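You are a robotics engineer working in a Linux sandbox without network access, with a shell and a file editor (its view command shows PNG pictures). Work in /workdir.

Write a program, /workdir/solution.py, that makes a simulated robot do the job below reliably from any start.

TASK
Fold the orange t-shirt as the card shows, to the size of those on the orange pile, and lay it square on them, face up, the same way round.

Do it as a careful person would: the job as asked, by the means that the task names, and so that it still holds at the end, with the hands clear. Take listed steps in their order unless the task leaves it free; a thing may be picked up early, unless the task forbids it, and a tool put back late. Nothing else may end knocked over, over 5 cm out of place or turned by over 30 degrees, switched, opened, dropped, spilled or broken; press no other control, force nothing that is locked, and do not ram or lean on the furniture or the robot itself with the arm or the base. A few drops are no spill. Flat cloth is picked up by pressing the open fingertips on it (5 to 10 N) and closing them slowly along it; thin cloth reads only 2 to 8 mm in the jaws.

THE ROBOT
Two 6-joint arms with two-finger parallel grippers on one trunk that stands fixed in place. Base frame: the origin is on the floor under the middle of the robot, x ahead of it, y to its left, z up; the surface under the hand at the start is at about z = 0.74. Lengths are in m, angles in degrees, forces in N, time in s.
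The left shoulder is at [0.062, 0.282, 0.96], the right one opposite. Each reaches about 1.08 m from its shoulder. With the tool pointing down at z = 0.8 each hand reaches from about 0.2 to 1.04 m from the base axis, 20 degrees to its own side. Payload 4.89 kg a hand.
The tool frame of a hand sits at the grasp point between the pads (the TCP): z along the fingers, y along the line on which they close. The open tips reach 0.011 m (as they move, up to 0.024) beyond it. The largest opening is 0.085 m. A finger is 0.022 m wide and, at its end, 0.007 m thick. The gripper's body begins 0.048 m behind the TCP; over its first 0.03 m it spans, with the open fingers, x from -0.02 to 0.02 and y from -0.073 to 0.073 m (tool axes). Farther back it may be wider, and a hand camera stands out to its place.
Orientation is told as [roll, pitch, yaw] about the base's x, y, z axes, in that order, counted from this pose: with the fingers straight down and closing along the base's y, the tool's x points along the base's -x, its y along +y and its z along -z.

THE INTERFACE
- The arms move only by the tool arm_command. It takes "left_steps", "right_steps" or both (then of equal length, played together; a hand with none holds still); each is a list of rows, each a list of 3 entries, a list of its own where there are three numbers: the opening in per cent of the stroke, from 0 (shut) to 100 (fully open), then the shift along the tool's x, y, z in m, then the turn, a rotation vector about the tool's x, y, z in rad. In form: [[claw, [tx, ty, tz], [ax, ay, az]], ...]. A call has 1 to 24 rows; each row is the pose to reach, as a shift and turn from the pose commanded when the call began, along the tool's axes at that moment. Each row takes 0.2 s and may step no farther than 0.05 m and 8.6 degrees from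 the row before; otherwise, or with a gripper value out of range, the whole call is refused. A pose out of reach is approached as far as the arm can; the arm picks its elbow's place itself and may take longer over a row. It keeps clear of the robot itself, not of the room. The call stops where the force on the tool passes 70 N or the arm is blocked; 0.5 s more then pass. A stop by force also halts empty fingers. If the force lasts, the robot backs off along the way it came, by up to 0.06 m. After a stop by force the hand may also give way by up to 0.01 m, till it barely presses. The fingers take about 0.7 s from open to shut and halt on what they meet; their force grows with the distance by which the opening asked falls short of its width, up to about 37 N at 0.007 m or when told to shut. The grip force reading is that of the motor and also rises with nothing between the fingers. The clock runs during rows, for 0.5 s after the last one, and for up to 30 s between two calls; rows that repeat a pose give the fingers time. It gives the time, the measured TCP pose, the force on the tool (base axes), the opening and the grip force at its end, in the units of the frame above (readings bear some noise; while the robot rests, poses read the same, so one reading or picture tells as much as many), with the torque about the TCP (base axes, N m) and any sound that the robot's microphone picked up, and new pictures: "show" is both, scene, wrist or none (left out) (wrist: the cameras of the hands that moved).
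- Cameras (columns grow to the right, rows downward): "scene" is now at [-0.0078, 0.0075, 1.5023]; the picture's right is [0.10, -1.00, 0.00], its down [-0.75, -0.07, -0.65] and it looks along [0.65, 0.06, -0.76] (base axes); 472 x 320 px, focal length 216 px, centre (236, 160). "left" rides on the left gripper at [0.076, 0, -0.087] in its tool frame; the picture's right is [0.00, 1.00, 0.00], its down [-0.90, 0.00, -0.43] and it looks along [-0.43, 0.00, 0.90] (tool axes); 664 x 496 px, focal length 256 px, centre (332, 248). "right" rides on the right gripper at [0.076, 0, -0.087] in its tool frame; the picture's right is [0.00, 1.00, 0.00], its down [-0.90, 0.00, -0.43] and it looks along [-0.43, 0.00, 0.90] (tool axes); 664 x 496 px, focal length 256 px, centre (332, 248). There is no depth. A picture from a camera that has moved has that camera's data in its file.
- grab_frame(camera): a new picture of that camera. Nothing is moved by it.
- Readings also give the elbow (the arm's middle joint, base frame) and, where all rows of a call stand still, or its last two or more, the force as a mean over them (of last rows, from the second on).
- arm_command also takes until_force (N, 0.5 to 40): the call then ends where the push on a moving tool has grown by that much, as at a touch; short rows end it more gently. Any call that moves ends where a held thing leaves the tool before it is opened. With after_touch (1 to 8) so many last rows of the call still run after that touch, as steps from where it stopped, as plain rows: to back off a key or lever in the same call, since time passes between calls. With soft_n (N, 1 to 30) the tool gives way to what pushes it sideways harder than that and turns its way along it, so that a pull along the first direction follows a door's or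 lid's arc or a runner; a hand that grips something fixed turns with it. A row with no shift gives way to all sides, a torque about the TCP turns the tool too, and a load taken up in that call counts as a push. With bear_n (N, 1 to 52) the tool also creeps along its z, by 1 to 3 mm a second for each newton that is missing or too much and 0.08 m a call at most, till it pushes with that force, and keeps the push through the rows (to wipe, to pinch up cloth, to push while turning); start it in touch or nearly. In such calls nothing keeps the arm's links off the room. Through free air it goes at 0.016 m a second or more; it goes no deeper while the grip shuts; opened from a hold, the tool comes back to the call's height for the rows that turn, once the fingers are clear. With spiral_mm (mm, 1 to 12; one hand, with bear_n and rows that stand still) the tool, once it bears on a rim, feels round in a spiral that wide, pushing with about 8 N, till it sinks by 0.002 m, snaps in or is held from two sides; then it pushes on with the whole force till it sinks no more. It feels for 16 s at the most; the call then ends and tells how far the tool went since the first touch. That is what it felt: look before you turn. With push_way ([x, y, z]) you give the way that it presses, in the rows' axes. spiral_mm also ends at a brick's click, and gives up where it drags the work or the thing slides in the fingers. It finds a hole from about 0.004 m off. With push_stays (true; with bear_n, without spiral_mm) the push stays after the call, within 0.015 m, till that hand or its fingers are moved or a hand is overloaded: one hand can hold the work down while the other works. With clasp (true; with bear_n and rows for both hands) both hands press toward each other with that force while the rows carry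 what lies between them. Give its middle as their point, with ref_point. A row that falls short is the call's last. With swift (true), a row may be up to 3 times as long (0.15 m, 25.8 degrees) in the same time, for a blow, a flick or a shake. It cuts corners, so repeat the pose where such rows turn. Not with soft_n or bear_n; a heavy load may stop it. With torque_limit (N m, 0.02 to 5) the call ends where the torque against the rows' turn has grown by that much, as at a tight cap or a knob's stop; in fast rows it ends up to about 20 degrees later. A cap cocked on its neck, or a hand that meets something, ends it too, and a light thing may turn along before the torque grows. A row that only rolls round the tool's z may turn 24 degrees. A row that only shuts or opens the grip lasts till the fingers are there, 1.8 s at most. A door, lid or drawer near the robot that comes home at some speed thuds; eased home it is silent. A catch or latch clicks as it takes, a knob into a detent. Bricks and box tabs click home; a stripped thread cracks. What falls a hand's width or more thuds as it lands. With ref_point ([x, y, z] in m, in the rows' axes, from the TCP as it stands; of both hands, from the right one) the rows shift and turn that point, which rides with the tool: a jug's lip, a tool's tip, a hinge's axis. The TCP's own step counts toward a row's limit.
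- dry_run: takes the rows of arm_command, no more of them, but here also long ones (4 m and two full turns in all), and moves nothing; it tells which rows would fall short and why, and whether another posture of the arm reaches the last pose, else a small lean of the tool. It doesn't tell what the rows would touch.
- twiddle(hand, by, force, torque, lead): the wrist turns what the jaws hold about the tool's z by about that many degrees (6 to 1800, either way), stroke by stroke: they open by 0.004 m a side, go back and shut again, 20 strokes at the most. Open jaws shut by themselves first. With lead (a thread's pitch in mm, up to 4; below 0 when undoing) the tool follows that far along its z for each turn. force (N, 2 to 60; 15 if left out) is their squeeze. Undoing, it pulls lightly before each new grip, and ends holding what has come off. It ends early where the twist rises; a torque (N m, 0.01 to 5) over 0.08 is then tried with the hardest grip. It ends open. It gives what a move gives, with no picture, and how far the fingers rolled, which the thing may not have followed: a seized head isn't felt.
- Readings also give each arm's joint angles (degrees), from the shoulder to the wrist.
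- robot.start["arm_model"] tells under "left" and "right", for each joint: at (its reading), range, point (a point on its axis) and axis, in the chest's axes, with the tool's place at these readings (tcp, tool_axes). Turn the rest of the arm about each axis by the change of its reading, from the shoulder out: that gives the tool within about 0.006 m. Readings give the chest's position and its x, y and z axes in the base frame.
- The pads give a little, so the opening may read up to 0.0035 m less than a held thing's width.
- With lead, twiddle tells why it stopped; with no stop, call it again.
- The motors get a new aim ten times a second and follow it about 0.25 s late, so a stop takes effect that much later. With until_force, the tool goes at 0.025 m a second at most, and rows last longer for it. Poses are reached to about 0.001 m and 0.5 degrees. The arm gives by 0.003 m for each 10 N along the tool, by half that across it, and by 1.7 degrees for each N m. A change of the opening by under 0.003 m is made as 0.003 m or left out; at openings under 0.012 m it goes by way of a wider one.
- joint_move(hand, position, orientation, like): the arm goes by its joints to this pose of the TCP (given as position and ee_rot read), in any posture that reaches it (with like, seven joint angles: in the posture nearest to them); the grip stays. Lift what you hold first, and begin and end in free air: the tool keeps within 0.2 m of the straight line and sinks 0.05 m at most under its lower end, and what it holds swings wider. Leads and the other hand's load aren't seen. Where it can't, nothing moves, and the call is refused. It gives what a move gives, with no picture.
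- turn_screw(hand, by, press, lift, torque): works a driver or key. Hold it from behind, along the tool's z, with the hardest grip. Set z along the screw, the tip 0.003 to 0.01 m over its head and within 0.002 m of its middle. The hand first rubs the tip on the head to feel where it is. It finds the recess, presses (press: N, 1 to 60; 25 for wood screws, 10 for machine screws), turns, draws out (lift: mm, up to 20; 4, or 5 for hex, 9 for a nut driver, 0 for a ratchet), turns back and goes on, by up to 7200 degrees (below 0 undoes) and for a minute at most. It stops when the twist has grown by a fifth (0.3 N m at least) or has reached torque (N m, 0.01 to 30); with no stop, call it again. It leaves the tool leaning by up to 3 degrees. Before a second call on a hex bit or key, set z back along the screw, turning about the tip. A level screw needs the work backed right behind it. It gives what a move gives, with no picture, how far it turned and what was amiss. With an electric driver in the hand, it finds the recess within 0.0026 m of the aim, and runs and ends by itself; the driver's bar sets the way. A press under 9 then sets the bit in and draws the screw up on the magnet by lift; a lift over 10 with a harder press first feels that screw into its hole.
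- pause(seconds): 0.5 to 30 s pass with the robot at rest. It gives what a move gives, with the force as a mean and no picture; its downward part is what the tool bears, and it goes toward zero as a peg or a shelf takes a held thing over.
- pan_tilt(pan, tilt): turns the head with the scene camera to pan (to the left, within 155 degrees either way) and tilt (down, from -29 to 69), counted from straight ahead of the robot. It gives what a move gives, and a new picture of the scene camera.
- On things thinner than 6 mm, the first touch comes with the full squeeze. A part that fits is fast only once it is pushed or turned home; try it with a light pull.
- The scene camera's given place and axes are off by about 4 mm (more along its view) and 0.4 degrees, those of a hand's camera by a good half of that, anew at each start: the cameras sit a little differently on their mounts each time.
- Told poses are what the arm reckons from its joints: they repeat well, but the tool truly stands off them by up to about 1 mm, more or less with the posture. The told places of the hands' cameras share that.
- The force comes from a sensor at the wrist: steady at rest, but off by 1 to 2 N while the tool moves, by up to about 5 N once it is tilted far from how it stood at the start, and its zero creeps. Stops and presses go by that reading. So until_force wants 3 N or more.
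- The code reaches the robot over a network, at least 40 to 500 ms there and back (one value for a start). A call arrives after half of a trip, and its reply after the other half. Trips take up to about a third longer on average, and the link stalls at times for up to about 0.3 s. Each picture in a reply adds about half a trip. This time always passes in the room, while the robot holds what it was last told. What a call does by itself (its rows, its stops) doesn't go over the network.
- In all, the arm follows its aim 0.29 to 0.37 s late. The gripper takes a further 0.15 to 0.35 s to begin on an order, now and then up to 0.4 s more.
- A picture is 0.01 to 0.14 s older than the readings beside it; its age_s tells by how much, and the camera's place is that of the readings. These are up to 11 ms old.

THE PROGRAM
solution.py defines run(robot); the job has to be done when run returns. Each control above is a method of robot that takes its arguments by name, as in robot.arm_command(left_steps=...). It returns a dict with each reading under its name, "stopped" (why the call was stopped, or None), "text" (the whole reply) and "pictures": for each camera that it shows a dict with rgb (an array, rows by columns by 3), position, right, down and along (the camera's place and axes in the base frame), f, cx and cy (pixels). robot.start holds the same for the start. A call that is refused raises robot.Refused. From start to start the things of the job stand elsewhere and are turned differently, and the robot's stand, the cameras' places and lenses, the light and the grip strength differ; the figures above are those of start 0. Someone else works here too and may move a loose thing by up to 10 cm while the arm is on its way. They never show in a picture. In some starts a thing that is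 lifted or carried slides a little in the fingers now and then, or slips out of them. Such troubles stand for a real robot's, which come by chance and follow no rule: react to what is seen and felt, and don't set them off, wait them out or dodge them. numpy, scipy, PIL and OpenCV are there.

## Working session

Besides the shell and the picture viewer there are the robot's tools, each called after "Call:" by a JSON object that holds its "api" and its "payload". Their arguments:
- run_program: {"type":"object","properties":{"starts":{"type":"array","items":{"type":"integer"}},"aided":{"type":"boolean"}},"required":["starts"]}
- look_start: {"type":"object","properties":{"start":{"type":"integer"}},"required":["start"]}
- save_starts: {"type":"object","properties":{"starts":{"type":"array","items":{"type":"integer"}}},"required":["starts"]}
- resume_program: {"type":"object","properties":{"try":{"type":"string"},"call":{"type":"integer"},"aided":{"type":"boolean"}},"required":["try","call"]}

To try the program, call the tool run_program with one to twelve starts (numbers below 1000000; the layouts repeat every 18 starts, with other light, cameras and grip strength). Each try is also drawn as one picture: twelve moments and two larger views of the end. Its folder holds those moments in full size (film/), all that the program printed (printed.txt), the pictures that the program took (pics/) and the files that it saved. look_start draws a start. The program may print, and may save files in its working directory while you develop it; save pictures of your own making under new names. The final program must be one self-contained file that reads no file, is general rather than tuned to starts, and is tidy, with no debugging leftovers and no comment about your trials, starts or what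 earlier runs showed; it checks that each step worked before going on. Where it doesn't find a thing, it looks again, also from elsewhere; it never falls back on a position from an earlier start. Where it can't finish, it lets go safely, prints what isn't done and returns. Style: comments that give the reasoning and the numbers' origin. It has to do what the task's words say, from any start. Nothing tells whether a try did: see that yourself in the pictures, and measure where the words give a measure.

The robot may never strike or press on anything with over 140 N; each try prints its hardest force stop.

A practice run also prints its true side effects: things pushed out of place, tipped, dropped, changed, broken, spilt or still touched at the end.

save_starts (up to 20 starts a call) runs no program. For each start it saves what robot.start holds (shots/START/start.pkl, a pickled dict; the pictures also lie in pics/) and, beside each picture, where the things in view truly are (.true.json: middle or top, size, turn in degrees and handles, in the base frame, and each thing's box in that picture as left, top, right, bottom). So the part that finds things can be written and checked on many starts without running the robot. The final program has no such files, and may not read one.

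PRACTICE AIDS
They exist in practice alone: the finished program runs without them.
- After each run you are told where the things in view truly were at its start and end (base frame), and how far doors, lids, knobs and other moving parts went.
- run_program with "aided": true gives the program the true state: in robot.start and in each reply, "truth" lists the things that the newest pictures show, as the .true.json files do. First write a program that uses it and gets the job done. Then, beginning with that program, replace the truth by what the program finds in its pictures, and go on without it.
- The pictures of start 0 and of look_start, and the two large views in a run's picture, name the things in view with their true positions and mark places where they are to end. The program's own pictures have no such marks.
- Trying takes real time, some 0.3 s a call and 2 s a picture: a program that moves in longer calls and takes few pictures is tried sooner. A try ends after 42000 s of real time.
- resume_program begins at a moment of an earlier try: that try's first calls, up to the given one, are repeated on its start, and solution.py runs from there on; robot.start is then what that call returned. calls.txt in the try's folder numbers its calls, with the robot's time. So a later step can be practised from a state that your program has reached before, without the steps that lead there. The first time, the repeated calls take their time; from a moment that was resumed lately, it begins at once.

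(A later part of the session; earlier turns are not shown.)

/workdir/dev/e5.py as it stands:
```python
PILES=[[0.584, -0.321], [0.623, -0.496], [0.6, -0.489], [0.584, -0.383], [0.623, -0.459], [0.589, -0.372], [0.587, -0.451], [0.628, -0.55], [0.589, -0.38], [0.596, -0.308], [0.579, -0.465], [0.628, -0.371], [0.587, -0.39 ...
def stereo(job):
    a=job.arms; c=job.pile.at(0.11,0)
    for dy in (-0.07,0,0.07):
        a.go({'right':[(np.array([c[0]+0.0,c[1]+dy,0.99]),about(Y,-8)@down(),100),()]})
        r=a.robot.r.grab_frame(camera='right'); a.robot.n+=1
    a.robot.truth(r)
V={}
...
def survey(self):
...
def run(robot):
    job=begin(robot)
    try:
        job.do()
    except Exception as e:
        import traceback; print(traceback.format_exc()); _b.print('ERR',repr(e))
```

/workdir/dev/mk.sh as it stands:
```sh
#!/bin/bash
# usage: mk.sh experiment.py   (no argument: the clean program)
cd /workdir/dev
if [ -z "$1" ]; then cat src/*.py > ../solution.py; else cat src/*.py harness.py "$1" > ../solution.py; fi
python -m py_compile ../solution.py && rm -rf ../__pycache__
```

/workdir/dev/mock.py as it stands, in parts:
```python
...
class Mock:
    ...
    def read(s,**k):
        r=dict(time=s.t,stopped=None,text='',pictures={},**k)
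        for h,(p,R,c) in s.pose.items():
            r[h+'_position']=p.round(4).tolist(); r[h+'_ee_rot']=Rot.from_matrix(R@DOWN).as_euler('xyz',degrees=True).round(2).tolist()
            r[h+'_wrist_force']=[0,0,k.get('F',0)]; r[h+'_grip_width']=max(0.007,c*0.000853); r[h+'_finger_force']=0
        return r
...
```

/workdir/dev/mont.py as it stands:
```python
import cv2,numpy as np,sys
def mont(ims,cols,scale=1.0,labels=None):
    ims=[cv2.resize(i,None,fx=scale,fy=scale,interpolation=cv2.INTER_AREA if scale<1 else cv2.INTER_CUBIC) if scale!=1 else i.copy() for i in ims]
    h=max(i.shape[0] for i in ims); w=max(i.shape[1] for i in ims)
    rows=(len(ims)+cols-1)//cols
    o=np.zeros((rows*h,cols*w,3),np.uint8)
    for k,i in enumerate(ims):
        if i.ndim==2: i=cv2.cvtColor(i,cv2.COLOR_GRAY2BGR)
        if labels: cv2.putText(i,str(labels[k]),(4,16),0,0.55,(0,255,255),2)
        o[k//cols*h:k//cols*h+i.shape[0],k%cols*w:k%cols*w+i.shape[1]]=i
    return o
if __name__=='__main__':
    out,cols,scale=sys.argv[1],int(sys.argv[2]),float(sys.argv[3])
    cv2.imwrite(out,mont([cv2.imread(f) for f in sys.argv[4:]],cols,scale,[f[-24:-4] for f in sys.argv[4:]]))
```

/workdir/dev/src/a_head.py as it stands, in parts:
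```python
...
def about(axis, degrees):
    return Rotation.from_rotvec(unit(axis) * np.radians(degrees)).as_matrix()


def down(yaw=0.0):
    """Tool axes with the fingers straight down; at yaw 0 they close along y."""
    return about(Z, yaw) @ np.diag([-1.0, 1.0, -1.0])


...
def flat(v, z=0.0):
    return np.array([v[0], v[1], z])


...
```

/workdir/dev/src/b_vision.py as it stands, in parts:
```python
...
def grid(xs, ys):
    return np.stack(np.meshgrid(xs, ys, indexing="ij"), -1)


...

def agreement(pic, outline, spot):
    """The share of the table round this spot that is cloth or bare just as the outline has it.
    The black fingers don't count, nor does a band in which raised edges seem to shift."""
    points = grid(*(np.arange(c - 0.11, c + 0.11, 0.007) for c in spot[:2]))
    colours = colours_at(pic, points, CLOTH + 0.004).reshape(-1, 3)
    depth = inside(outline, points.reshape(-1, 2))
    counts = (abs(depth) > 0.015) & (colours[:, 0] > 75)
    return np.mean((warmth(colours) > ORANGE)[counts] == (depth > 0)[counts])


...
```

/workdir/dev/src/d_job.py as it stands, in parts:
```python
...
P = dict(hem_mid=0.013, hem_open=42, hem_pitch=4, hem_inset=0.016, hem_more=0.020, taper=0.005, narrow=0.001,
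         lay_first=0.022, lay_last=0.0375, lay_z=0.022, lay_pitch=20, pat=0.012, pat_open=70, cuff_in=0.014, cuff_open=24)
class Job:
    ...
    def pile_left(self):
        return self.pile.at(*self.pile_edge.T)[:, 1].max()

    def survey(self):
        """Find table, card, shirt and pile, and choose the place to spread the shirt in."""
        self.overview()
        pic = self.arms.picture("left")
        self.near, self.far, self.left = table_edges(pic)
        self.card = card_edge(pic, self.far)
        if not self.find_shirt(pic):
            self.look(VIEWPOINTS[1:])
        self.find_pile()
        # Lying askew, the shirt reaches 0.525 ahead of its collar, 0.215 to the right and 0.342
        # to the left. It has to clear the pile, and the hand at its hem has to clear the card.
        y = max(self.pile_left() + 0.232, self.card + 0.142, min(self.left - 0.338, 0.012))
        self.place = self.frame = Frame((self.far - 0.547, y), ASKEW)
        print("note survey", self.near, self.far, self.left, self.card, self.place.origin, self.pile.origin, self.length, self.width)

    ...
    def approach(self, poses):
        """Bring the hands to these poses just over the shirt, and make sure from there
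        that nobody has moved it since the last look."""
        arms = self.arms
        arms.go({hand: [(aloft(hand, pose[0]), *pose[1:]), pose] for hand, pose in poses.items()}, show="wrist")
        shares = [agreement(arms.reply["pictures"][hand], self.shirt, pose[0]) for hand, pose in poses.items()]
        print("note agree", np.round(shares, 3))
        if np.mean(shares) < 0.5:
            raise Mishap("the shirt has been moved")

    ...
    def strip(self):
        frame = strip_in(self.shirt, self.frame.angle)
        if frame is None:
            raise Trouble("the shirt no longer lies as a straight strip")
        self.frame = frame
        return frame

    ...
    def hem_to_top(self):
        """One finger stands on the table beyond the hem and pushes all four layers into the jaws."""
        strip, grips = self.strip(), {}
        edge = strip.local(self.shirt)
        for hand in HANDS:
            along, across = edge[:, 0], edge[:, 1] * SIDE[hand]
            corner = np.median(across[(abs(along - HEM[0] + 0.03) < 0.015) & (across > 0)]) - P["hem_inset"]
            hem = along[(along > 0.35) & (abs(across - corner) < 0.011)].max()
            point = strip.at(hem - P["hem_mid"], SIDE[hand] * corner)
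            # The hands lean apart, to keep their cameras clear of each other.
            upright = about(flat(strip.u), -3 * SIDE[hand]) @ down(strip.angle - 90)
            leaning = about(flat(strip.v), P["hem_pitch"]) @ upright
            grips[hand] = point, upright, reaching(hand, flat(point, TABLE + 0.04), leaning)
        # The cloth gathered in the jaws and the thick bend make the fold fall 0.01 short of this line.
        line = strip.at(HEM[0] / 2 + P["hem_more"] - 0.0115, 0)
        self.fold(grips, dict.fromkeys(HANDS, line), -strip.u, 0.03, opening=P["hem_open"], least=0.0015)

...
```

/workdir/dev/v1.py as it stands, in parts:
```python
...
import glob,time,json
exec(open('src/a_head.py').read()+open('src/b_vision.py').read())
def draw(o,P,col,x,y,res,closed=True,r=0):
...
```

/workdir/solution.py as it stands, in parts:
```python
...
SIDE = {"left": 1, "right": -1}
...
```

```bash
        self.find_pile()
        outline = resampled(min(self.cloth_on_table(self.view, CLOTH + 0.006),
                                key=lambda o: np.linalg.norm(o.mean(0) - self.shirt.mean(0))))
        box = boxed(outline, self.frame.angle)[0]
        # The collar is hidden under the hem, so its place is kept unless the pack has been moved.
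        frame = self.frame if box.is_near(self.frame, 0.025, 10) else box
        along, across = frame.local(outline).T
        nose = (along > 0.15) & (abs(across) < 0.08)
        length = np.polyfit(across[nose], along[nose], 1)[1]
        left, right = (np.median(across[(abs(along - length + 0.04) < 0.02) & (across * s > 0)]) for s in (1, -1))
        self.frame = Frame(frame.at(0, (left + right) / 2), frame.angle)
        self.folded, self.span = length, (left - right) / 2 - 0.028
        print("note take", self.frame.origin, self.frame.angle, length, left - right)

        def pose(hand, along, lift, gap):
            """The pose that puts the far finger's tip there; open tips draw back by up to 0.013."""
            axes = self.pack_axes(hand, self.frame, -20)
            outward = axes[:, 1] * np.sign(axes[:2, 1] @ self.frame.u)
            finger = tips_at(self.frame.at(along, SIDE[hand] * self.span), axes, lift)
            return finger - gap / 2 * outward + 0.013 * (gap / STROKE) ** 2 * axes[:, 2], axes, 100 * gap / STROKE

        first, last, gap = length + 0.006, length - 0.028, 0.052
        self.approach({hand: pose(hand, first, 0.04, gap) for hand in HANDS})
        arms.go({hand: [pose(hand, first, 0.001, gap)] for hand in HANDS})
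        arms.go({hand: [()] for hand in HANDS})
        for parts in ((0.12, 0.24, 0.36, 0.48, 0.6, 0.72), (1,)):
            arms.move({hand: [pose(hand, first + t * (last - first), 0.003 * t * t - 0.001, gap * (1 - t))
                              for t in parts] for hand in HANDS})
        arms.move({hand: [arms.raised(hand, 0.02)] for hand in HANDS}, step=0.01)
        # All eight layers read 0.007; with half of them the pack would fall open.
        if not all(arms.holds(hand, 0.0045) for hand in HANDS):
            raise Mishap("the hands did not get all of the fold")

    @staticmethod
    def pack_axes(hand, frame, pitch, splay=6):
        """Closing along the shirt, with the cameras outward and the hands leaning apart."""
        return about(Z, frame.angle) @ about(Y, -pitch) @ about(X, -SIDE[hand] * splay) @ down(-90 * SIDE[hand])

    def follow_pile(self):
        """Past the hanging shirt the right camera sees the pile's near and right edges.
        If they fit well at another place, somebody has moved the pile."""
        edge = self.pile_edge
        edge = edge[(edge[:, 0] < 0.02) & (edge[:, 1] < self.width / 2 - 0.04)
                    | (edge[:, 0] < 0.18) & (edge[:, 1] < 0.02 - self.width / 2)]
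        outlines = self.cloth_on_table(self.arms.picture("right"), PILE_TOP - 0.016)
        if outlines:
            frame, miss = searched(edge, np.vstack([resampled(outline) for outline in outlines]), self.pile)
            print("note follow", self.pile.local(frame.origin), frame.angle - self.pile.angle, miss.mean())
            if miss.mean() < 0.0025 and not frame.is_near(self.pile, 0.018, 8):
                self.pile = frame

    def turn_onto_pile(self):
        """Let the pack hang from its fold, set its collar end on the pile's far end and lay the
        rest down toward the robot. So it turns over, and its collar lies where the pile's do."""
        arms, hang = self.arms, PILE_TOP + self.folded - 0.008

        def holding(hand, frame, along, z, pitch):
            point = flat(frame.at(along, SIDE[hand] * self.span), z)
            # Over the pile the left arm reaches across the right one and needs more room.
            axes = self.pack_axes(hand, frame, pitch, 12 if frame is self.pile and hand == "left" else 6)
            axes = reaching(hand, point, axes)
            return point - TIP * axes[:, 2], axes

        def over_pile(*poses):
            return {hand: [holding(hand, self.pile, *pose) for pose in poses] for hand in HANDS}

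        def farthest():
            """How far along the pile the hands go: just past its end, if the left one reaches."""
            return next((along for along in np.arange(self.length + P["lay_first"], 0.1, -0.004)
                         if stretch("left", *holding("left", self.pile, along, hang + 0.02, 35)) < 0.8125), 0.1)

        arms.go({hand: [holding(hand, self.frame, self.folded - 0.035, TABLE + 0.06, -20),
                        holding(hand, self.frame, 0.14, TABLE + 0.19, 0),
                        holding(hand, self.frame, 0.10, hang + 0.04, 15)] for hand in HANDS}, step=0.03)
        arms.go(over_pile((farthest() - 0.08, hang + 0.04, 30)), step=0.03)
        self.follow_pile()
        first = farthest()
        # The jaws hold the cloth this far inside the fold, which is to end over the pile's near edge.
        last = (self.length - self.folded) / 2 + P["lay_last"]
        print("note lay", first, last)
        drop = hang - PILE_TOP
        lay = ((last - 0.012 + 0.55 * drop, PILE_TOP + 0.62 * drop, 30),
               (last - 0.012 + 0.2 * drop, PILE_TOP + 0.28 * drop, P["lay_pitch"]), (last, PILE_TOP + P["lay_z"], P["lay_pitch"]))
        if first > self.length:
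            arms.go(over_pile(*[(first, hang + 0.03, 35)] * 3), step=0.02)
            arms.go(over_pile((first, hang, 35), *lay), step=0.02)
        else:
            # The far end is out of reach. A quick move of 0.1 swings the collar out ahead of the
            # hands, as on a pendulum, and they dip to set it down at the end of its swing.
            ends = {hand: holding(hand, self.pile, first, hang + 0.025, 35) for hand in HANDS}
            run_up = flat(0.10 * self.pile.u)
            arms.go({hand: [(end - run_up, axes)] for hand, (end, axes) in ends.items()}, step=0.02)
            arms.robot.pause(seconds=1.5)
            arms.go({hand: [(end - run_up / 2,), (end,), (end - 0.045 * Z,)] for hand, (end, _) in ends.items()},
                    step=0.14, swift=True)
            arms.go(over_pile(*lay), step=0.02)
        arms.set_opening(HANDS, 45)
        # The lower fingers lie under the fold: they are drawn out before they rise.
        arms.move({hand: [(arms.aim[hand][0] - flat(0.035 * self.pile.u, -0.01),),
                          (arms.aim[hand][0] - flat(0.045 * self.pile.u, -0.08),)] for hand in HANDS}, step=0.02)

    def pat(self):
        """Press the air out of the folds with light touches of the open finger tips."""
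        arms, axes = self.arms, down(self.pile.angle + 90)
        self.overview()
        short = 0.013 * (P["pat_open"] / 100) ** 2       # by so much the open tips draw back

        def pose(spot, height):
            return tips_at(self.pile.at(*spot), axes, PILE_TOP - TABLE + height - short), axes, P["pat_open"]

        rise = []
        for spot in ((0.06, 0.075), (0.06, 0), (0.06, -0.075), (0.18, -0.075), (0.18, 0), (0.18, 0.075)):
            arms.go({"right": [*rise, pose(spot, 0.06), pose(spot, 0.04)]})
            arms.move({"right": [pose(spot, P["pat"])]}, until_force=4)
            rise = [pose(spot, 0.06)]
        arms.go({"right": rise})

    def inspect(self):
        """The pile's outline must hardly have grown, and the print on top must lie toward its near end."""
        self.overview()
        pic, z = self.arms.picture("right"), PILE_TOP + 0.01
        tops = [outline for outline in self.cloth_on_table(pic, z) if inside(outline, self.pile.at(0.12, 0))[0] > 0]
        if not tops:
            raise Trouble("the pile is not to be seen")
        edge = self.pile.local(tops[0]) - (self.length / 2, 0)
        over = (abs(edge) - (self.length / 2, self.width / 2)).max()
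        ink = print_on(pic, tops[0], z)
        print("note inspect", edge.min(0), edge.max(0), over, len(ink), self.pile.local(ink.mean(0)))
        if over > 0.025:
            raise Trouble(f"the shirt lies on the pile, but stands {1000 * over:.0f} mm over its edge")
        if len(ink) < 100 or self.pile.local(ink.mean(0))[0] > self.length / 2:
            raise Trouble("the shirt lies on the pile, but its print does not show as the pile's did")


EOF
cat > src/z_run.py <<'EOF'
def run(robot):
    job = Job(robot)
    try:
        job.do()
    except (Trouble, robot.Refused) as trouble:
        job.let_go()
        job.overview()
        print(f"Not done: {', '.join(job.left_to_do)} ({trouble}).")
EOF
cat > e5.py <<'EOF'
PILES=@@
def stereo(job):
    a=job.arms; c=job.pile.at(0.11,0)
    for dy in (-0.07,0,0.07):
        a.go({'right':[(np.array([c[0]+0.0,c[1]+dy,0.99]),about(Y,-8)@down(),100),()]})
        r=a.robot.r.grab_frame(camera='right'); a.robot.n+=1
    a.robot.truth(r)
V={}
_survey,_pat=Job.survey,Job.pat
def survey(self):
    _survey(self); n=int(np.argmin(np.linalg.norm(np.array(PILES)-self.pile.at(0.12,0),axis=1))); P.update(V.get(n,{})); print('note layout',n,V.get(n,{}))
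def pat(self):
    self.overview(); stereo(self); _pat(self); stereo(self)
Job.survey,Job.pat=survey,pat
def run(robot):
    job=begin(robot)
    try:
        job.do()
    except Exception as e:
        import traceback; print(traceback.format_exc()); _b.print('ERR',repr(e))
EOF
python - <<'EOF'
from mock import things
L=[things(n)['folded orange t-shirttop']['centre'][:2] for n in range(18)]
print(L); s=open('e5.py').read().replace('@@',str(L)); open('e5.py','w').write(s)
s=open('harness.py').read(); s=s[:s.index('_STARTS=')]; open('harness.py','w').write(s)
s=open('fit.py').read()
s=s.replace("o=[onto(p,x,z) for x in orange_patches(p)]","o=orange_outlines(p,z)"); open('fit.py','w').write(s)
s=open('mock.py').read()
s=s.replace("        return s.read(F=kw.get('bear_n',0))","        r=s.read(F=kw.get('bear_n',0))\n        if kw.get('show'):\n            for h in S: r['pictures'].update(s.grab_frame(h)['pictures']); s.n-=1\n        return r")
s=s.replace("max(0.004,c*0.000853)","max(0.007,c*0.000853)")
s=s.replace("        pic['rgb']=img","        if s.ink: paint(rect(s.shirt.mean(0),0,0.04,0.04),s.shirt_z,(50,50,70))\n        paint(rect(s.pile.mean(0)-(0.04,0),0,0.06,0.06),0.778,(50,50,70))\n        pic['rgb']=img")
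s=s.replace("s.start=s.read(); s.hook=None","s.start=s.read(); s.hook=None; s.ink=True")
open('mock.py','w').write(s)
s=open('m2.py').read()
a=s.index('def hook'); b=s.index('_rep=')
s=s[:a]+'''T=np.array([PEAK,SEAM,SLEEVE_TIP,(0.21,0.217),(0.2,0.178),HEM]); T=np.vstack([T,T[::-1]*(1,-1),[[0.016,0]]])
def hook(name,after):
    old=getattr(Job,name)
    def new(self,*a,**k):
        r=old(self,*a,**k); after(self,*a); m.report('  %d %s'%(i,name)); return r
    setattr(Job,name,new)
def st(f,pts): m.f=f; m.pts=pts; m.shirt=f.at(*pts.T); m.ink=False
def cut(j,side):
    p=m.pts.copy(); p[p[:,1]*side>0.102,1]=0.102*side; st(m.f,p)
hook('face_down',lambda j: st(j.frame,np.c_[np.maximum(T[:,0],0.14),T[:,1]])); hook('spread',lambda j: st(j.frame,T)); hook('side_in',cut)
hook('square_up',lambda j: st(j.square_place(),m.pts)); hook('hem_to_top',lambda j: st(m.f,np.array([[0,.105],[.24,.105],[.24,-.105],[0,-.105]])))
hook('take_pack',lambda j: None); hook('turn_onto_pile',lambda j: None); hook('pat',lambda j: None)
'''+s[b:]
s=s.replace("T=np.array([PEAK,SEAM,SLEEVE_TIP,SLEEVE_LOW,ARMPIT,HEM]); T=np.vstack([T,T[::-1]*(1,-1),[[0.016,0]]])\n","")
open('m2.py','w').write(s)
EOF
python m2.py e5.py 0 9 7 1; grep -v "^#" log.txt | head -40 | cut -c1-200
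```

```text
[[0.584, -0.321], [0.623, -0.496], [0.6, -0.489], [0.584, -0.383], [0.623, -0.459], [0.589, -0.372], [0.587, -0.451], [0.628, -0.55], [0.589, -0.38], [0.596, -0.308], [0.579, -0.465], [0.628, -0.371], [0.587, -0.39], [0.606, -0.431], [0.592, -0.451], [0.6, -0.377], [0.598, -0.41], [0.599, -0.322]]
  0 hem_to_top -gap -0.044 w3-cam call 63 row 4
  0 take_pack -gap -0.044 w3-cam call 64 row 0
  9 face_down -card -0.015 right jaw call 7 row 0
  9 spread -card -0.001 right w1 call 21 row 22
  9 side_in -gap -0.056 upper-w2 call 34 row 4
  9 side_in D left 0.81 call 45 row 4
  9 hem_to_top -gap -0.043 w3-cam call 61 row 0
  7 hem_to_top -gap -0.043 w3-cam call 61 row 0
  7 take_pack -gap -0.044 w3-cam call 64 row 0
  7 turn_onto_pile D left 0.812 call 78 row 1
  1 hem_to_top -gap -0.043 w3-cam call 63 row 4
  1 take_pack -gap -0.044 w3-cam call 64 row 0
  1 turn_onto_pile D left 0.812 call 78 row 1
note survey 0.4290000000000001 0.9910000000000007 0.4950000000000007 -0.17271964172932183 [0.444 0.028] [ 0.4636 -0.3264] 0.2446072244518629 0.21342148524886562
note layout 0 {}
note agree [1. 1.]
note locate 182 [0.3743 0.0079] 21.1 [0.0007 0.1179] 0.135
note locate 144 [0.3742 0.0079] 21.1 [0.0006 0.001 ] 0.135
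note agree [1. 1.]
note locate 182 [0.4434 0.0289] 20.9 [0.0007 0.0011] 0.186
note locate 182 [0.4434 0.0289] 20.9 [0.0007 0.0006] 0.186
note out -1 0.27487279133613 0.17805693710740453
note agree [0.75 1.  ]
note out -1 0.10384822104682713 0.10297737342004533
note locate 114 [0.4427 0.0308] 20.6 [0.0007 0.0006] 0.1422
note out 1 0.27352172914924927 0.17760868715434638
note agree [1. 1.]
note out 1 0.10150288788214695 0.10236389738598972
note agree [1. 1.]
note agree [1. 1.]
note pack 0.24082485850600915 0.21212410349638064 0.9908219964935031
note pack 0.24082485850600915 0.21212410349638064 0.9908219964935031
note take [0.4215 0.0081] 0.003459309147176495 0.24058505681748754 0.207217199590406
note agree [1. 1.]
note follow [-0.0027  0.0059] -0.2107484489449929 0.0004948034238716047
note lay 0.266600631031532 0.039507787107022206
note inspect [-0.1179 -0.0999] [0.1116 0.1003] -0.004360148257303451 210 [0.0804 0.0036]
note survey 0.4290000000000001 0.9910000000000007 0.4950000000000007 -0.08475840562230694 [0.444  0.0572] [ 0.4756 -0.3023] 0.24501829608036124 0.2144754322357875
note layout 9 {}
note agree [1. 1.]
note locate 182 [0.3744 0.0291] 21.1 [0.0009 0.1183] 0.1351
note locate 144 [0.3742 0.0292] 21.1 [0.0007 0.0011] 0.1351
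note agree [1. 1.]
note locate 182 [0.4437 0.0578] 20.9 [0.0007 0.0012] 0.1862
note locate 182 [0.4437 0.0578] 20.9 [0.0007 0.0006] 0.1862
note out -1 0.27486478600933845 0.17826483519999087
note agree [0.839 1.   ]
note out -1 0.10357969426168388 0.10286507266809577
note locate 114 [0.4431 0.059 ] 20.8 [0.0007 0.0006] 0.1422
note out 1 0.2734528244689452 0.1777726205251524
note agree [1. 1.]
note out 1 0.10193797535756363 0.10272589069975281
note agree [1. 1.]
```

```bash
cd /workdir/dev; python - <<'EOF'
s=open('src/b_vision.py').read()
s=s.replace('''def agreement(pic, outline, spot):
    """The share of the table round this spot that is cloth or bare just as the outline has it.
    The black fingers don't count, nor does a band in which raised edges seem to shift."""
    points = grid(*(np.arange(c - 0.11, c + 0.11, 0.007) for c in spot[:2]))
''','''def agreement(pic, outline, spot, rightmost):
    """The share of the table round this spot that is cloth or bare just as the outline has it.
    The black fingers don't count, nor does a band in which raised edges seem to shift."""
    x, y = spot[:2]
    points = grid(np.arange(x - 0.11, x + 0.11, 0.007), np.arange(max(y - 0.11, rightmost), y + 0.11, 0.007))
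''')
open('src/b_vision.py','w').write(s)
s=open('src/d_job.py').read()
s=s.replace('''        shares = [agreement(arms.reply["pictures"][hand], self.shirt, pose[0]) for hand, pose in poses.items()]
''','''        shares = [agreement(arms.reply["pictures"][hand], self.shirt, pose[0], self.pile_left() + 0.01)
                  for hand, pose in poses.items()]
''')
s=s.replace('''            upright = about(flat(strip.u), -3 * SIDE[hand]) @ down(strip.angle - 90)
            leaning = about(flat(strip.v), P["hem_pitch"]) @ upright
''','''            upright, first = (about(flat(strip.u), -lean * SIDE[hand]) @ down(strip.angle - 90) for lean in (8, 4))
            leaning = about(flat(strip.v), P["hem_pitch"]) @ first
''')
open('src/d_job.py','w').write(s)
EOF
python m2.py e5.py 0 1 2 3 4 5 6 7 8 9 10 11 12 13 14 15 16 17; grep -n "Trace\|agree \[0" log.txt; python m2.py e5.py 9 >/dev/null; grep "^#2[0-3] " log.txt | cut -c1-200
```

```text
  0 hem_to_top -gap -0.05 w3-cam call 59 row 1 | D left 0.81 call 55 row 17
  1 hem_to_top -gap -0.051 w3-cam call 58 row 0
  1 turn_onto_pile D left 0.812 call 78 row 1
  2 hem_to_top -gap -0.051 w3-cam call 58 row 0
  3 hem_to_top -gap -0.051 w3-cam call 55 row 17
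  4 hem_to_top -gap -0.052 w3-cam call 59 row 1
  5 hem_to_top -gap -0.052 w3-cam call 59 row 1
  6 hem_to_top -gap -0.051 w3-cam call 55 row 17
  7 hem_to_top -gap -0.052 w3-cam call 59 row 1
  7 turn_onto_pile D left 0.812 call 78 row 1
  8 hem_to_top -gap -0.052 w3-cam call 59 row 1
  9 face_down -card -0.015 right jaw call 7 row 0
  9 spread -card -0.001 right w1 call 21 row 22
  9 side_in -gap -0.056 upper-w2 call 34 row 4
  9 side_in D left 0.81 call 45 row 4
  10 hem_to_top -gap -0.051 w3-cam call 58 row 0
  11 hem_to_top -gap -0.051 w3-cam call 58 row 0
  12 hem_to_top -gap -0.051 w3-cam call 55 row 17
  13 hem_to_top -gap -0.052 w3-cam call 59 row 1
  14 hem_to_top -gap -0.051 w3-cam call 55 row 17
  14 turn_onto_pile D left 0.81 call 77 row 1
  15 hem_to_top -gap -0.051 w3-cam call 58 row 0
#20 t33.5 real 2 n17  | l [0.3572, 0.1898, 1.1019] [-0.0, -25.0, 21.1] F[0, 0, 0] w0.0070 g0 | r [0.4694, -0.1012, 1.1019] [-0.0, -25.0, 21.1] F[0, 0, 0] w0.0070 g0
#21 t38.6 real 2 n23  | l [0.839, 0.3759, 0.7745] [-0.0, 0.0, 21.0] F[0, 0, 0] w0.0070 g0 | r [0.9403, 0.0806, 0.7768] [-0.0, -28.0, 21.0] F[0, 0, 0] w0.0070 g0
#22 t39.3 real 2 n1  | l [0.839, 0.3759, 0.7745] [-0.0, 0.0, 21.0] F[0, 0, 0] w0.0341 g0 | r [0.9403, 0.0806, 0.7768] [-0.0, -28.0, 21.0] F[0, 0, 0] w0.0341 g0
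#23 t40.2 real 2 n2  | l [0.839, 0.3759, 0.8245] [-0.0, 0.0, 21.0] F[0, 0, 0] w0.0341 g0 | r [0.9403, 0.0806, 0.8268] [-0.0, -28.0, 21.0] F[0, 0, 0] w0.0341 g0Traceback (most recent call last):
  File "/workdir/dev/m2.py", line 25, in <module>
    m=Mock(i); run(m); m.report('  %d end'%i)
  File "/workdir/dev/mock.py", line 24, in __init__
    s.edge=s.T['teal lantern rib']['centre'][1]*0+EDGE[i]; s.t=0; s.n=0; s.worst={}; s.rec=[]
           ~~~^^^^^^^^^^^^^^^^^^^^
KeyError: 'teal lantern rib'
```

```bash
cd /workdir/dev; sed -i 's/self.card + 0.142/self.card + 0.158/' src/d_job.py; sed -i "s/s.edge=s.T\['teal lantern rib'\]\['centre'\]\[1\]\*0+EDGE\[i\]/s.edge=EDGE[i]/" mock.py; python m2.py e5.py 9 16 17; grep -n "Trace\|agree \[0" log.txt; ./mk.sh e5.py; cp e5.py e5_027.py
```

```text
  9 face_down -card -0.015 right jaw call 7 row 0
  9 spread -card -0.001 right w1 call 22 row 0
  9 side_in -gap -0.053 upper-w2 call 34 row 4
  16 hem_to_top -gap -0.051 w3-cam call 55 row 17
  17 spread -card -0.006 right w1 call 21 row 21
  17 side_in -gap -0.06 upper-w2 call 34 row 4
  17 hem_to_top -gap -0.054 w3-cam call 58 row 0
```

Call:
{"api": "run_program", "payload": {"starts": [66,67,68,69,70,71,72,73,76,79,81,82], "aided": true}}

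```text
start 66: the program ran to its end; ended at 220 s after 109 calls; force stops 0; side effects: none; picture: runs/027_start66/film.png
truly, at the start (base frame, m): orange t-shirt middle [0.709, 0.075, 0.751], its own corners (two of the hem, then the upper outer ends) [[0.651, 0.232, 0.742], [0.513, -0.025, 0.742], [0.707, -0.152, 0.741], [0.748, 0.249, 0.741]], the middle of its top edge [0.886, 0.064, 0.742], 54% lying open; teal lantern rib middle [0.732, 0.548, 0.81], turned -180.0 degrees; folded orange t-shirt middle [0.587, -0.39, 0.771], turned -91.0 degrees; folding card middle [0.856, -0.401, 0.842], turned -90.0 degrees; teal lantern rib middle [0.732, 0.586, 0.81], turned -180.0 degrees; folded orange t-shirt middle [0.597, -0.399, 0.75], turned -93.0 degrees; teal lantern rib middle [0.732, 0.624, 0.81], turned -180.0 degrees; lantern stem middle [0.53, 0.566, 0.808], turned -90.0 degrees; teal lantern rib middle [0.732, 0.662, 0.81], turned -180.0 degrees; rib rack middle [0.735, 0.624, 0.75], turned -90.0 degrees; teal lantern rib middle [0.732, 0.7, 0.81], turned -180.0 degrees; stem holder middle [0.53, 0.624, 0.748], turned -90.0 degrees
truly, at the end (base frame, m): orange t-shirt middle [0.573, -0.39, 0.794], its own corners (two of the hem, then the upper outer ends) [[0.708, -0.351, 0.786], [0.703, -0.425, 0.789], [0.592, -0.346, 0.794], [0.578, -0.453, 0.792]], the middle of its top edge [0.69, -0.38, 0.794], 25% lying open; folded orange t-shirt middle [0.587, -0.39, 0.771], turned -91.0 degrees; folded orange t-shirt middle [0.597, -0.399, 0.75], turned -93.0 degrees; folding card middle [0.856, -0.401, 0.842], turned -90.0 degrees

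start 67: the program ran to its end; ended at 226 s after 110 calls; force stops 0; side effects: none; picture: runs/027_start67/film.png
truly, at the start (base frame, m): orange t-shirt middle [0.657, 0.01, 0.751], its own corners (two of the hem, then the upper outer ends) [[0.561, 0.146, 0.742], [0.493, -0.137, 0.742], [0.713, -0.211, 0.741], [0.65, 0.187, 0.741]], the middle of its top edge [0.831, 0.045, 0.742], 54% lying open; folded orange t-shirt middle [0.606, -0.431, 0.771], turned -96.0 degrees; teal lantern rib middle [0.732, 0.498, 0.81], turned -180.0 degrees; folded orange t-shirt middle [0.615, -0.445, 0.75], turned -98.0 degrees; lantern stem middle [0.53, 0.516, 0.808], turned -90.0 degrees; teal lantern rib middle [0.732, 0.536, 0.81], turned -180.0 degrees; teal lantern rib middle [0.732, 0.574, 0.81], turned -180.0 degrees
truly, at the end (base frame, m): orange t-shirt middle [0.596, -0.433, 0.793], its own corners (two of the hem, then the upper outer ends) [[0.729, -0.424, 0.784], [0.725, -0.489, 0.784], [0.636, -0.368, 0.795], [0.585, -0.493, 0.79]], the middle of its top edge [0.712, -0.445, 0.789], 25% lying open; folded orange t-shirt middle [0.606, -0.431, 0.771], turned -96.0 degrees; folded orange t-shirt middle [0.615, -0.445, 0.75], turned -98.0 degrees; folding card middle [0.887, -0.468, 0.842], turned -88.0 degrees

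start 68: the program ran to its end; ended at 240 s after 110 calls; force stops 0; side effects: none; picture: runs/027_start68/film.png
truly, at the start (base frame, m): orange t-shirt middle [0.68, -0.047, 0.751], its own corners (two of the hem, then the upper outer ends) [[0.552, 0.061, 0.742], [0.558, -0.23, 0.742], [0.789, -0.246, 0.741], [0.628, 0.123, 0.741]], the middle of its top edge [0.839, 0.031, 0.742], 54% lying open; folded orange t-shirt middle [0.592, -0.451, 0.771], turned -94.0 degrees; folding card middle [0.857, -0.464, 0.842], turned -88.0 degrees; folded orange t-shirt middle [0.601, -0.463, 0.75], turned -97.0 degrees; lantern stem middle [0.53, 0.466, 0.808], turned -90.0 degrees; teal lantern rib middle [0.732, 0.448, 0.81], turned -180.0 degrees; teal lantern rib middle [0.732, 0.486, 0.81], turned -180.0 degrees; teal lantern rib middle [0.732, 0.524, 0.81], turned -180.0 degrees
truly, at the end (base frame, m): orange t-shirt middle [0.576, -0.453, 0.793], its own corners (two of the hem, then the upper outer ends) [[0.718, -0.418, 0.791], [0.712, -0.488, 0.784], [0.585, -0.415, 0.795], [0.569, -0.501, 0.79]], the middle of its top edge [0.688, -0.453, 0.796], 26% lying open; folded orange t-shirt middle [0.592, -0.451, 0.771], turned -94.0 degrees; folded orange t-shirt middle [0.601, -0.463, 0.75], turned -97.0 degrees; folding card middle [0.857, -0.464, 0.842], turned -88.0 degrees

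start 69: the program ran to its end; ended at 225 s after 111 calls; force stops 0; side effects: none; picture: runs/027_start69/film.png
truly, at the start (base frame, m): orange t-shirt middle [0.642, -0.001, 0.751], its own corners (two of the hem, then the upper outer ends) [[0.525, 0.119, 0.742], [0.502, -0.172, 0.742], [0.732, -0.21, 0.741], [0.607, 0.173, 0.741]], the middle of its top edge [0.808, 0.061, 0.742], 54% lying open; folded orange t-shirt middle [0.6, -0.377, 0.771], turned -96.0 degrees; folded orange t-shirt middle [0.609, -0.392, 0.75], turned -99.0 degrees; teal lantern rib middle [0.732, 0.498, 0.81], turned -180.0 degrees; lantern stem middle [0.53, 0.516, 0.808], turned -90.0 degrees; teal lantern rib middle [0.732, 0.536, 0.81], turned -180.0 degrees; folding card middle [0.859, -0.42, 0.842], turned -90.0 degrees; teal lantern rib middle [0.732, 0.574, 0.81], turned -180.0 degrees; stem holder middle [0.53, 0.574, 0.748], turned -90.0 degrees
truly, at the end (base frame, m): orange t-shirt middle [0.594, -0.377, 0.793], its own corners (two of the hem, then the upper outer ends) [[0.732, -0.344, 0.792], [0.727, -0.423, 0.788], [0.642, -0.34, 0.795], [0.599, -0.437, 0.791]], the middle of its top edge [0.705, -0.379, 0.794], 26% lying open; folded orange t-shirt middle [0.6, -0.377, 0.771], turned -96.0 degrees; folded orange t-shirt middle [0.609, -0.392, 0.75], turned -99.0 degrees; folding card middle [0.859, -0.42, 0.842], turned -90.0 degrees

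start 70: the program ran to its end; ended at 224 s after 111 calls; force stops 0; side effects: none; picture: runs/027_start70/film.png
truly, at the start (base frame, m): orange t-shirt middle [0.687, -0.014, 0.751], its own corners (two of the hem, then the upper outer ends) [[0.56, 0.094, 0.742], [0.564, -0.197, 0.742], [0.796, -0.213, 0.741], [0.636, 0.157, 0.741]], the middle of its top edge [0.846, 0.063, 0.742], 54% lying open; folded orange t-shirt middle [0.598, -0.41, 0.771], turned -89.0 degrees; folded orange t-shirt middle [0.607, -0.418, 0.75], turned -92.0 degrees; folding card middle [0.883, -0.403, 0.842], turned -87.0 degrees; lantern stem middle [0.53, 0.516, 0.808], turned -90.0 degrees
truly, at the end (base frame, m): orange t-shirt middle [0.592, -0.41, 0.793], its own corners (two of the hem, then the upper outer ends) [[0.717, -0.368, 0.789], [0.725, -0.465, 0.784], [0.606, -0.358, 0.794], [0.597, -0.467, 0.791]], the middle of its top edge [0.708, -0.407, 0.788], 25% lying open; folded orange t-shirt middle [0.598, -0.41, 0.771], turned -89.0 degrees; folded orange t-shirt middle [0.607, -0.418, 0.75], turned -92.0 degrees; folding card middle [0.883, -0.403, 0.842], turned -87.0 degrees

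start 71: the program ran to its end; ended at 238 s after 109 calls; force stops 0; side effects: none; picture: runs/027_start71/film.png
truly, at the start (base frame, m): orange t-shirt middle [0.724, 0.108, 0.751], its own corners (two of the hem, then the upper outer ends) [[0.645, 0.255, 0.742], [0.543, -0.018, 0.742], [0.753, -0.118, 0.741], [0.739, 0.285, 0.741]], the middle of its top edge [0.901, 0.122, 0.742], 54% lying open; folded orange t-shirt middle [0.599, -0.322, 0.771], turned -83.0 degrees; teal lantern rib middle [0.732, 0.598, 0.81], turned -180.0 degrees; folded orange t-shirt middle [0.613, -0.323, 0.75], turned -85.0 degrees; teal lantern rib middle [0.732, 0.636, 0.81], turned -180.0 degrees; lantern stem middle [0.53, 0.616, 0.808], turned -90.0 degrees; teal lantern rib middle [0.732, 0.674, 0.81], turned -180.0 degrees; teal lantern rib middle [0.732, 0.712, 0.81], turned -180.0 degrees; folding card middle [0.868, -0.286, 0.842], turned -87.0 degrees; rib rack middle [0.735, 0.674, 0.75], turned -90.0 degrees; stem holder middle [0.53, 0.674, 0.748], turned -90.0 degrees; teal lantern rib middle [0.732, 0.75, 0.81], turned -180.0 degrees
truly, at the end (base frame, m): orange t-shirt middle [0.581, -0.322, 0.793], its own corners (two of the hem, then the upper outer ends) [[0.712, -0.273, 0.788], [0.716, -0.329, 0.794], [0.595, -0.266, 0.794], [0.581, -0.389, 0.79]], the middle of its top edge [0.692, -0.299, 0.794], 25% lying open; folded orange t-shirt middle [0.599, -0.322, 0.771], turned -83.0 degrees; folded orange t-shirt middle [0.613, -0.323, 0.75], turned -85.0 degrees; folding card middle [0.868, -0.286, 0.842], turned -87.0 degrees

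start 72: the program ran to its end; ended at 241 s after 112 calls; force stops 0; side effects: none; picture: runs/027_start72/film.png
truly, at the start (base frame, m): orange t-shirt middle [0.636, 0.08, 0.751], its own corners (two of the hem, then the upper outer ends) [[0.534, 0.212, 0.742], [0.478, -0.074, 0.742], [0.702, -0.138, 0.741], [0.622, 0.257, 0.741]], the middle of its top edge [0.808, 0.122, 0.742], 54% lying open; folded orange t-shirt middle [0.584, -0.321, 0.771], turned -86.0 degrees; folded orange t-shirt middle [0.597, -0.325, 0.75], turned -88.0 degrees; teal lantern rib middle [0.732, 0.598, 0.81], turned -180.0 degrees; lantern stem middle [0.53, 0.616, 0.808], turned -90.0 degrees; teal lantern rib middle [0.732, 0.636, 0.81], turned -180.0 degrees; folding card middle [0.87, -0.339, 0.842], turned -100.0 degrees; teal lantern rib middle [0.732, 0.674, 0.81], turned -180.0 degrees; stem holder middle [0.53, 0.674, 0.748], turned -90.0 degrees; teal lantern rib middle [0.732, 0.712, 0.81], turned -180.0 degrees; rib rack middle [0.735, 0.674, 0.75], turned -90.0 degrees
truly, at the end (base frame, m): orange t-shirt middle [0.57, -0.321, 0.793], its own corners (two of the hem, then the upper outer ends) [[0.706, -0.267, 0.783], [0.706, -0.356, 0.79], [0.559, -0.287, 0.794], [0.593, -0.384, 0.791]], the middle of its top edge [0.68, -0.31, 0.792], 26% lying open; folded orange t-shirt middle [0.584, -0.321, 0.771], turned -86.0 degrees; folded orange t-shirt middle [0.597, -0.325, 0.75], turned -88.0 degrees; folding card middle [0.87, -0.339, 0.842], turned -100.0 degrees

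start 73: the program ran to its end; ended at 231 s after 112 calls; force stops 0; side effects: none; picture: runs/027_start73/film.png
truly, at the start (base frame, m): orange t-shirt middle [0.668, -0.044, 0.751], its own corners (two of the hem, then the upper outer ends) [[0.551, 0.075, 0.742], [0.529, -0.215, 0.742], [0.758, -0.253, 0.741], [0.632, 0.13, 0.741]], the middle of its top edge [0.834, 0.018, 0.742], 54% lying open; folded orange t-shirt middle [0.623, -0.496, 0.771], turned -97.0 degrees; folded orange t-shirt middle [0.632, -0.51, 0.75], turned -99.0 degrees; folding card middle [0.879, -0.483, 0.842], turned -89.0 degrees; lantern stem middle [0.53, 0.466, 0.808], turned -90.0 degrees; teal lantern rib middle [0.732, 0.448, 0.81], turned -180.0 degrees
truly, at the end (base frame, m): orange t-shirt middle [0.612, -0.494, 0.795], its own corners (two of the hem, then the upper outer ends) [[0.711, -0.474, 0.783], [0.742, -0.545, 0.788], [0.64, -0.45, 0.795], [0.616, -0.553, 0.791]], the middle of its top edge [0.725, -0.507, 0.788], 24% lying open; folded orange t-shirt middle [0.623, -0.496, 0.771], turned -97.0 degrees; folded orange t-shirt middle [0.632, -0.51, 0.75], turned -99.0 degrees; folding card middle [0.879, -0.483, 0.842], turned -89.0 degrees

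start 76: the program ran to its end; ended at 230 s after 110 calls; force stops 0; side effects: none; picture: runs/027_start76/film.png
truly, at the start (base frame, m): orange t-shirt middle [0.691, -0.023, 0.751], its own corners (two of the hem, then the upper outer ends) [[0.613, 0.125, 0.742], [0.509, -0.147, 0.742], [0.718, -0.249, 0.741], [0.707, 0.154, 0.741]], the middle of its top edge [0.868, -0.011, 0.742], 54% lying open; teal lantern rib middle [0.732, 0.498, 0.81], turned -180.0 degrees; teal lantern rib middle [0.732, 0.536, 0.81], turned -180.0 degrees; folded orange t-shirt middle [0.623, -0.459, 0.771], turned -78.0 degrees; lantern stem middle [0.53, 0.516, 0.808], turned -90.0 degrees; folded orange t-shirt middle [0.637, -0.458, 0.75], turned -81.0 degrees; teal lantern rib middle [0.732, 0.574, 0.81], turned -180.0 degrees
truly, at the end (base frame, m): orange t-shirt middle [0.611, -0.459, 0.793], its own corners (two of the hem, then the upper outer ends) [[0.735, -0.395, 0.784], [0.758, -0.456, 0.79], [0.613, -0.415, 0.794], [0.61, -0.517, 0.79]], the middle of its top edge [0.719, -0.438, 0.795], 26% lying open; folded orange t-shirt middle [0.623, -0.459, 0.771], turned -78.0 degrees; folded orange t-shirt middle [0.637, -0.458, 0.75], turned -81.0 degrees; folding card middle [0.895, -0.405, 0.842], turned -91.0 degrees

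start 79: the program ran to its end; ended at 246 s after 115 calls; force stops 0; side effects: none; picture: runs/027_start79/film.png
truly, at the start (base frame, m): orange t-shirt middle [0.634, -0.062, 0.751], its own corners (two of the hem, then the upper outer ends) [[0.531, 0.069, 0.742], [0.478, -0.218, 0.742], [0.702, -0.28, 0.741], [0.618, 0.115, 0.741]], the middle of its top edge [0.806, -0.018, 0.742], 54% lying open; folded orange t-shirt middle [0.628, -0.55, 0.771], turned -90.0 degrees; lantern stem middle [0.53, 0.416, 0.808], turned -90.0 degrees; folded orange t-shirt middle [0.637, -0.558, 0.75], turned -93.0 degrees; teal lantern rib middle [0.732, 0.398, 0.81], turned -180.0 degrees; folding card middle [0.875, -0.481, 0.842], turned -89.0 degrees; teal lantern rib middle [0.732, 0.436, 0.81], turned -180.0 degrees; stem holder middle [0.53, 0.474, 0.748], turned -90.0 degrees; teal lantern rib middle [0.732, 0.474, 0.81], turned -180.0 degrees; teal lantern rib middle [0.732, 0.512, 0.81], turned -180.0 degrees
truly, at the end (base frame, m): orange t-shirt middle [0.592, -0.548, 0.798], its own corners (two of the hem, then the upper outer ends) [[0.665, -0.526, 0.783], [0.689, -0.574, 0.784], [0.644, -0.49, 0.805], [0.581, -0.596, 0.797]], the middle of its top edge [0.706, -0.552, 0.783], 22% lying open; folded orange t-shirt middle [0.628, -0.55, 0.771], turned -90.0 degrees; folded orange t-shirt middle [0.637, -0.558, 0.75], turned -93.0 degrees; folding card middle [0.875, -0.481, 0.842], turned -89.0 degrees

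start 81: the program ran to its end; ended at 227 s after 111 calls; force stops 0; side effects: none; picture: runs/027_start81/film.png
truly, at the start (base frame, m): orange t-shirt middle [0.682, 0.113, 0.751], its own corners (two of the hem, then the upper outer ends) [[0.553, 0.219, 0.742], [0.563, -0.072, 0.742], [0.795, -0.085, 0.741], [0.628, 0.282, 0.741]], the middle of its top edge [0.84, 0.193, 0.742], 54% lying open; folded orange t-shirt middle [0.596, -0.308, 0.771], turned -91.0 degrees; folded orange t-shirt middle [0.605, -0.318, 0.75], turned -94.0 degrees; folding card middle [0.863, -0.253, 0.842], turned -86.0 degrees
truly, at the end (base frame, m): orange t-shirt middle [0.585, -0.313, 0.793], its own corners (two of the hem, then the upper outer ends) [[0.721, -0.274, 0.784], [0.723, -0.365, 0.791], [0.609, -0.244, 0.795], [0.585, -0.365, 0.79]], the middle of its top edge [0.697, -0.322, 0.792], 26% lying open; folded orange t-shirt middle [0.596, -0.308, 0.771], turned -91.0 degrees; folded orange t-shirt middle [0.605, -0.318, 0.75], turned -94.0 degrees; folding card middle [0.863, -0.253, 0.842], turned -86.0 degrees

start 82: the program ran to its end; ended at 230 s after 109 calls; force stops 0; side effects: none; picture: runs/027_start82/film.png
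truly, at the start (base frame, m): orange t-shirt middle [0.637, -0.089, 0.751], its own corners (two of the hem, then the upper outer ends) [[0.542, 0.049, 0.742], [0.47, -0.234, 0.742], [0.69, -0.31, 0.741], [0.632, 0.089, 0.741]], the middle of its top edge [0.811, -0.056, 0.742], 54% lying open; teal lantern rib middle [0.732, 0.448, 0.81], turned -180.0 degrees; teal lantern rib middle [0.732, 0.486, 0.81], turned -180.0 degrees; folded orange t-shirt middle [0.579, -0.465, 0.771], turned -90.0 degrees; lantern stem middle [0.53, 0.466, 0.808], turned -90.0 degrees; folded orange t-shirt middle [0.589, -0.473, 0.75], turned -93.0 degrees; teal lantern rib middle [0.732, 0.524, 0.81], turned -180.0 degrees; teal lantern rib middle [0.732, 0.562, 0.81], turned -180.0 degrees; rib rack middle [0.735, 0.524, 0.75], turned -90.0 degrees
truly, at the end (base frame, m): orange t-shirt middle [0.572, -0.458, 0.793], its own corners (two of the hem, then the upper outer ends) [[0.705, -0.417, 0.788], [0.711, -0.494, 0.78], [0.573, -0.414, 0.797], [0.581, -0.516, 0.79]], the middle of its top edge [0.683, -0.452, 0.794], 26% lying open; folded orange t-shirt middle [0.579, -0.465, 0.771], turned -90.0 degrees; folded orange t-shirt middle [0.589, -0.473, 0.75], turned -93.0 degrees; folding card middle [0.875, -0.462, 0.842], turned -89.0 degrees
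```

```bash
cd /workdir/dev; python ster.py '027_*' 1
```

```text
66 far 0.118 near -0.127 left 0.099 right -0.101 h pct [0.021 0.025 0.029 0.053]
67 far 0.122 near -0.120 left 0.099 right -0.107 h pct [0.023 0.027 0.032 0.053]
68 far 0.121 near -0.126 left 0.100 right -0.106 h pct [0.02  0.026 0.032 0.053]
69 far 0.133 near -0.118 left 0.103 right -0.100 h pct [0.017 0.022 0.028 0.047]
70 far 0.126 near -0.118 left 0.100 right -0.100 h pct [0.021 0.027 0.03  0.053]
71 far 0.115 near -0.132 left 0.104 right -0.094 h pct [0.018 0.025 0.029 0.053]
72 far 0.114 near -0.128 left 0.104 right -0.096 h pct [0.017 0.024 0.03  0.052]
73 far 0.124 near -0.117 left 0.097 right -0.101 h pct [0.02  0.026 0.032 0.053]
76 far 0.129 near -0.121 left 0.103 right -0.097 h pct [0.019 0.025 0.029 0.052]
79 far 0.098 near -0.139 left 0.102 right -0.098 h pct [0.022 0.036 0.041 0.053]
81 far 0.128 near -0.121 left 0.097 right -0.108 h pct [0.018 0.025 0.027 0.051]
82 far 0.131 near -0.120 left 0.109 right -0.090 h pct [0.016 0.024 0.028 0.049]
```

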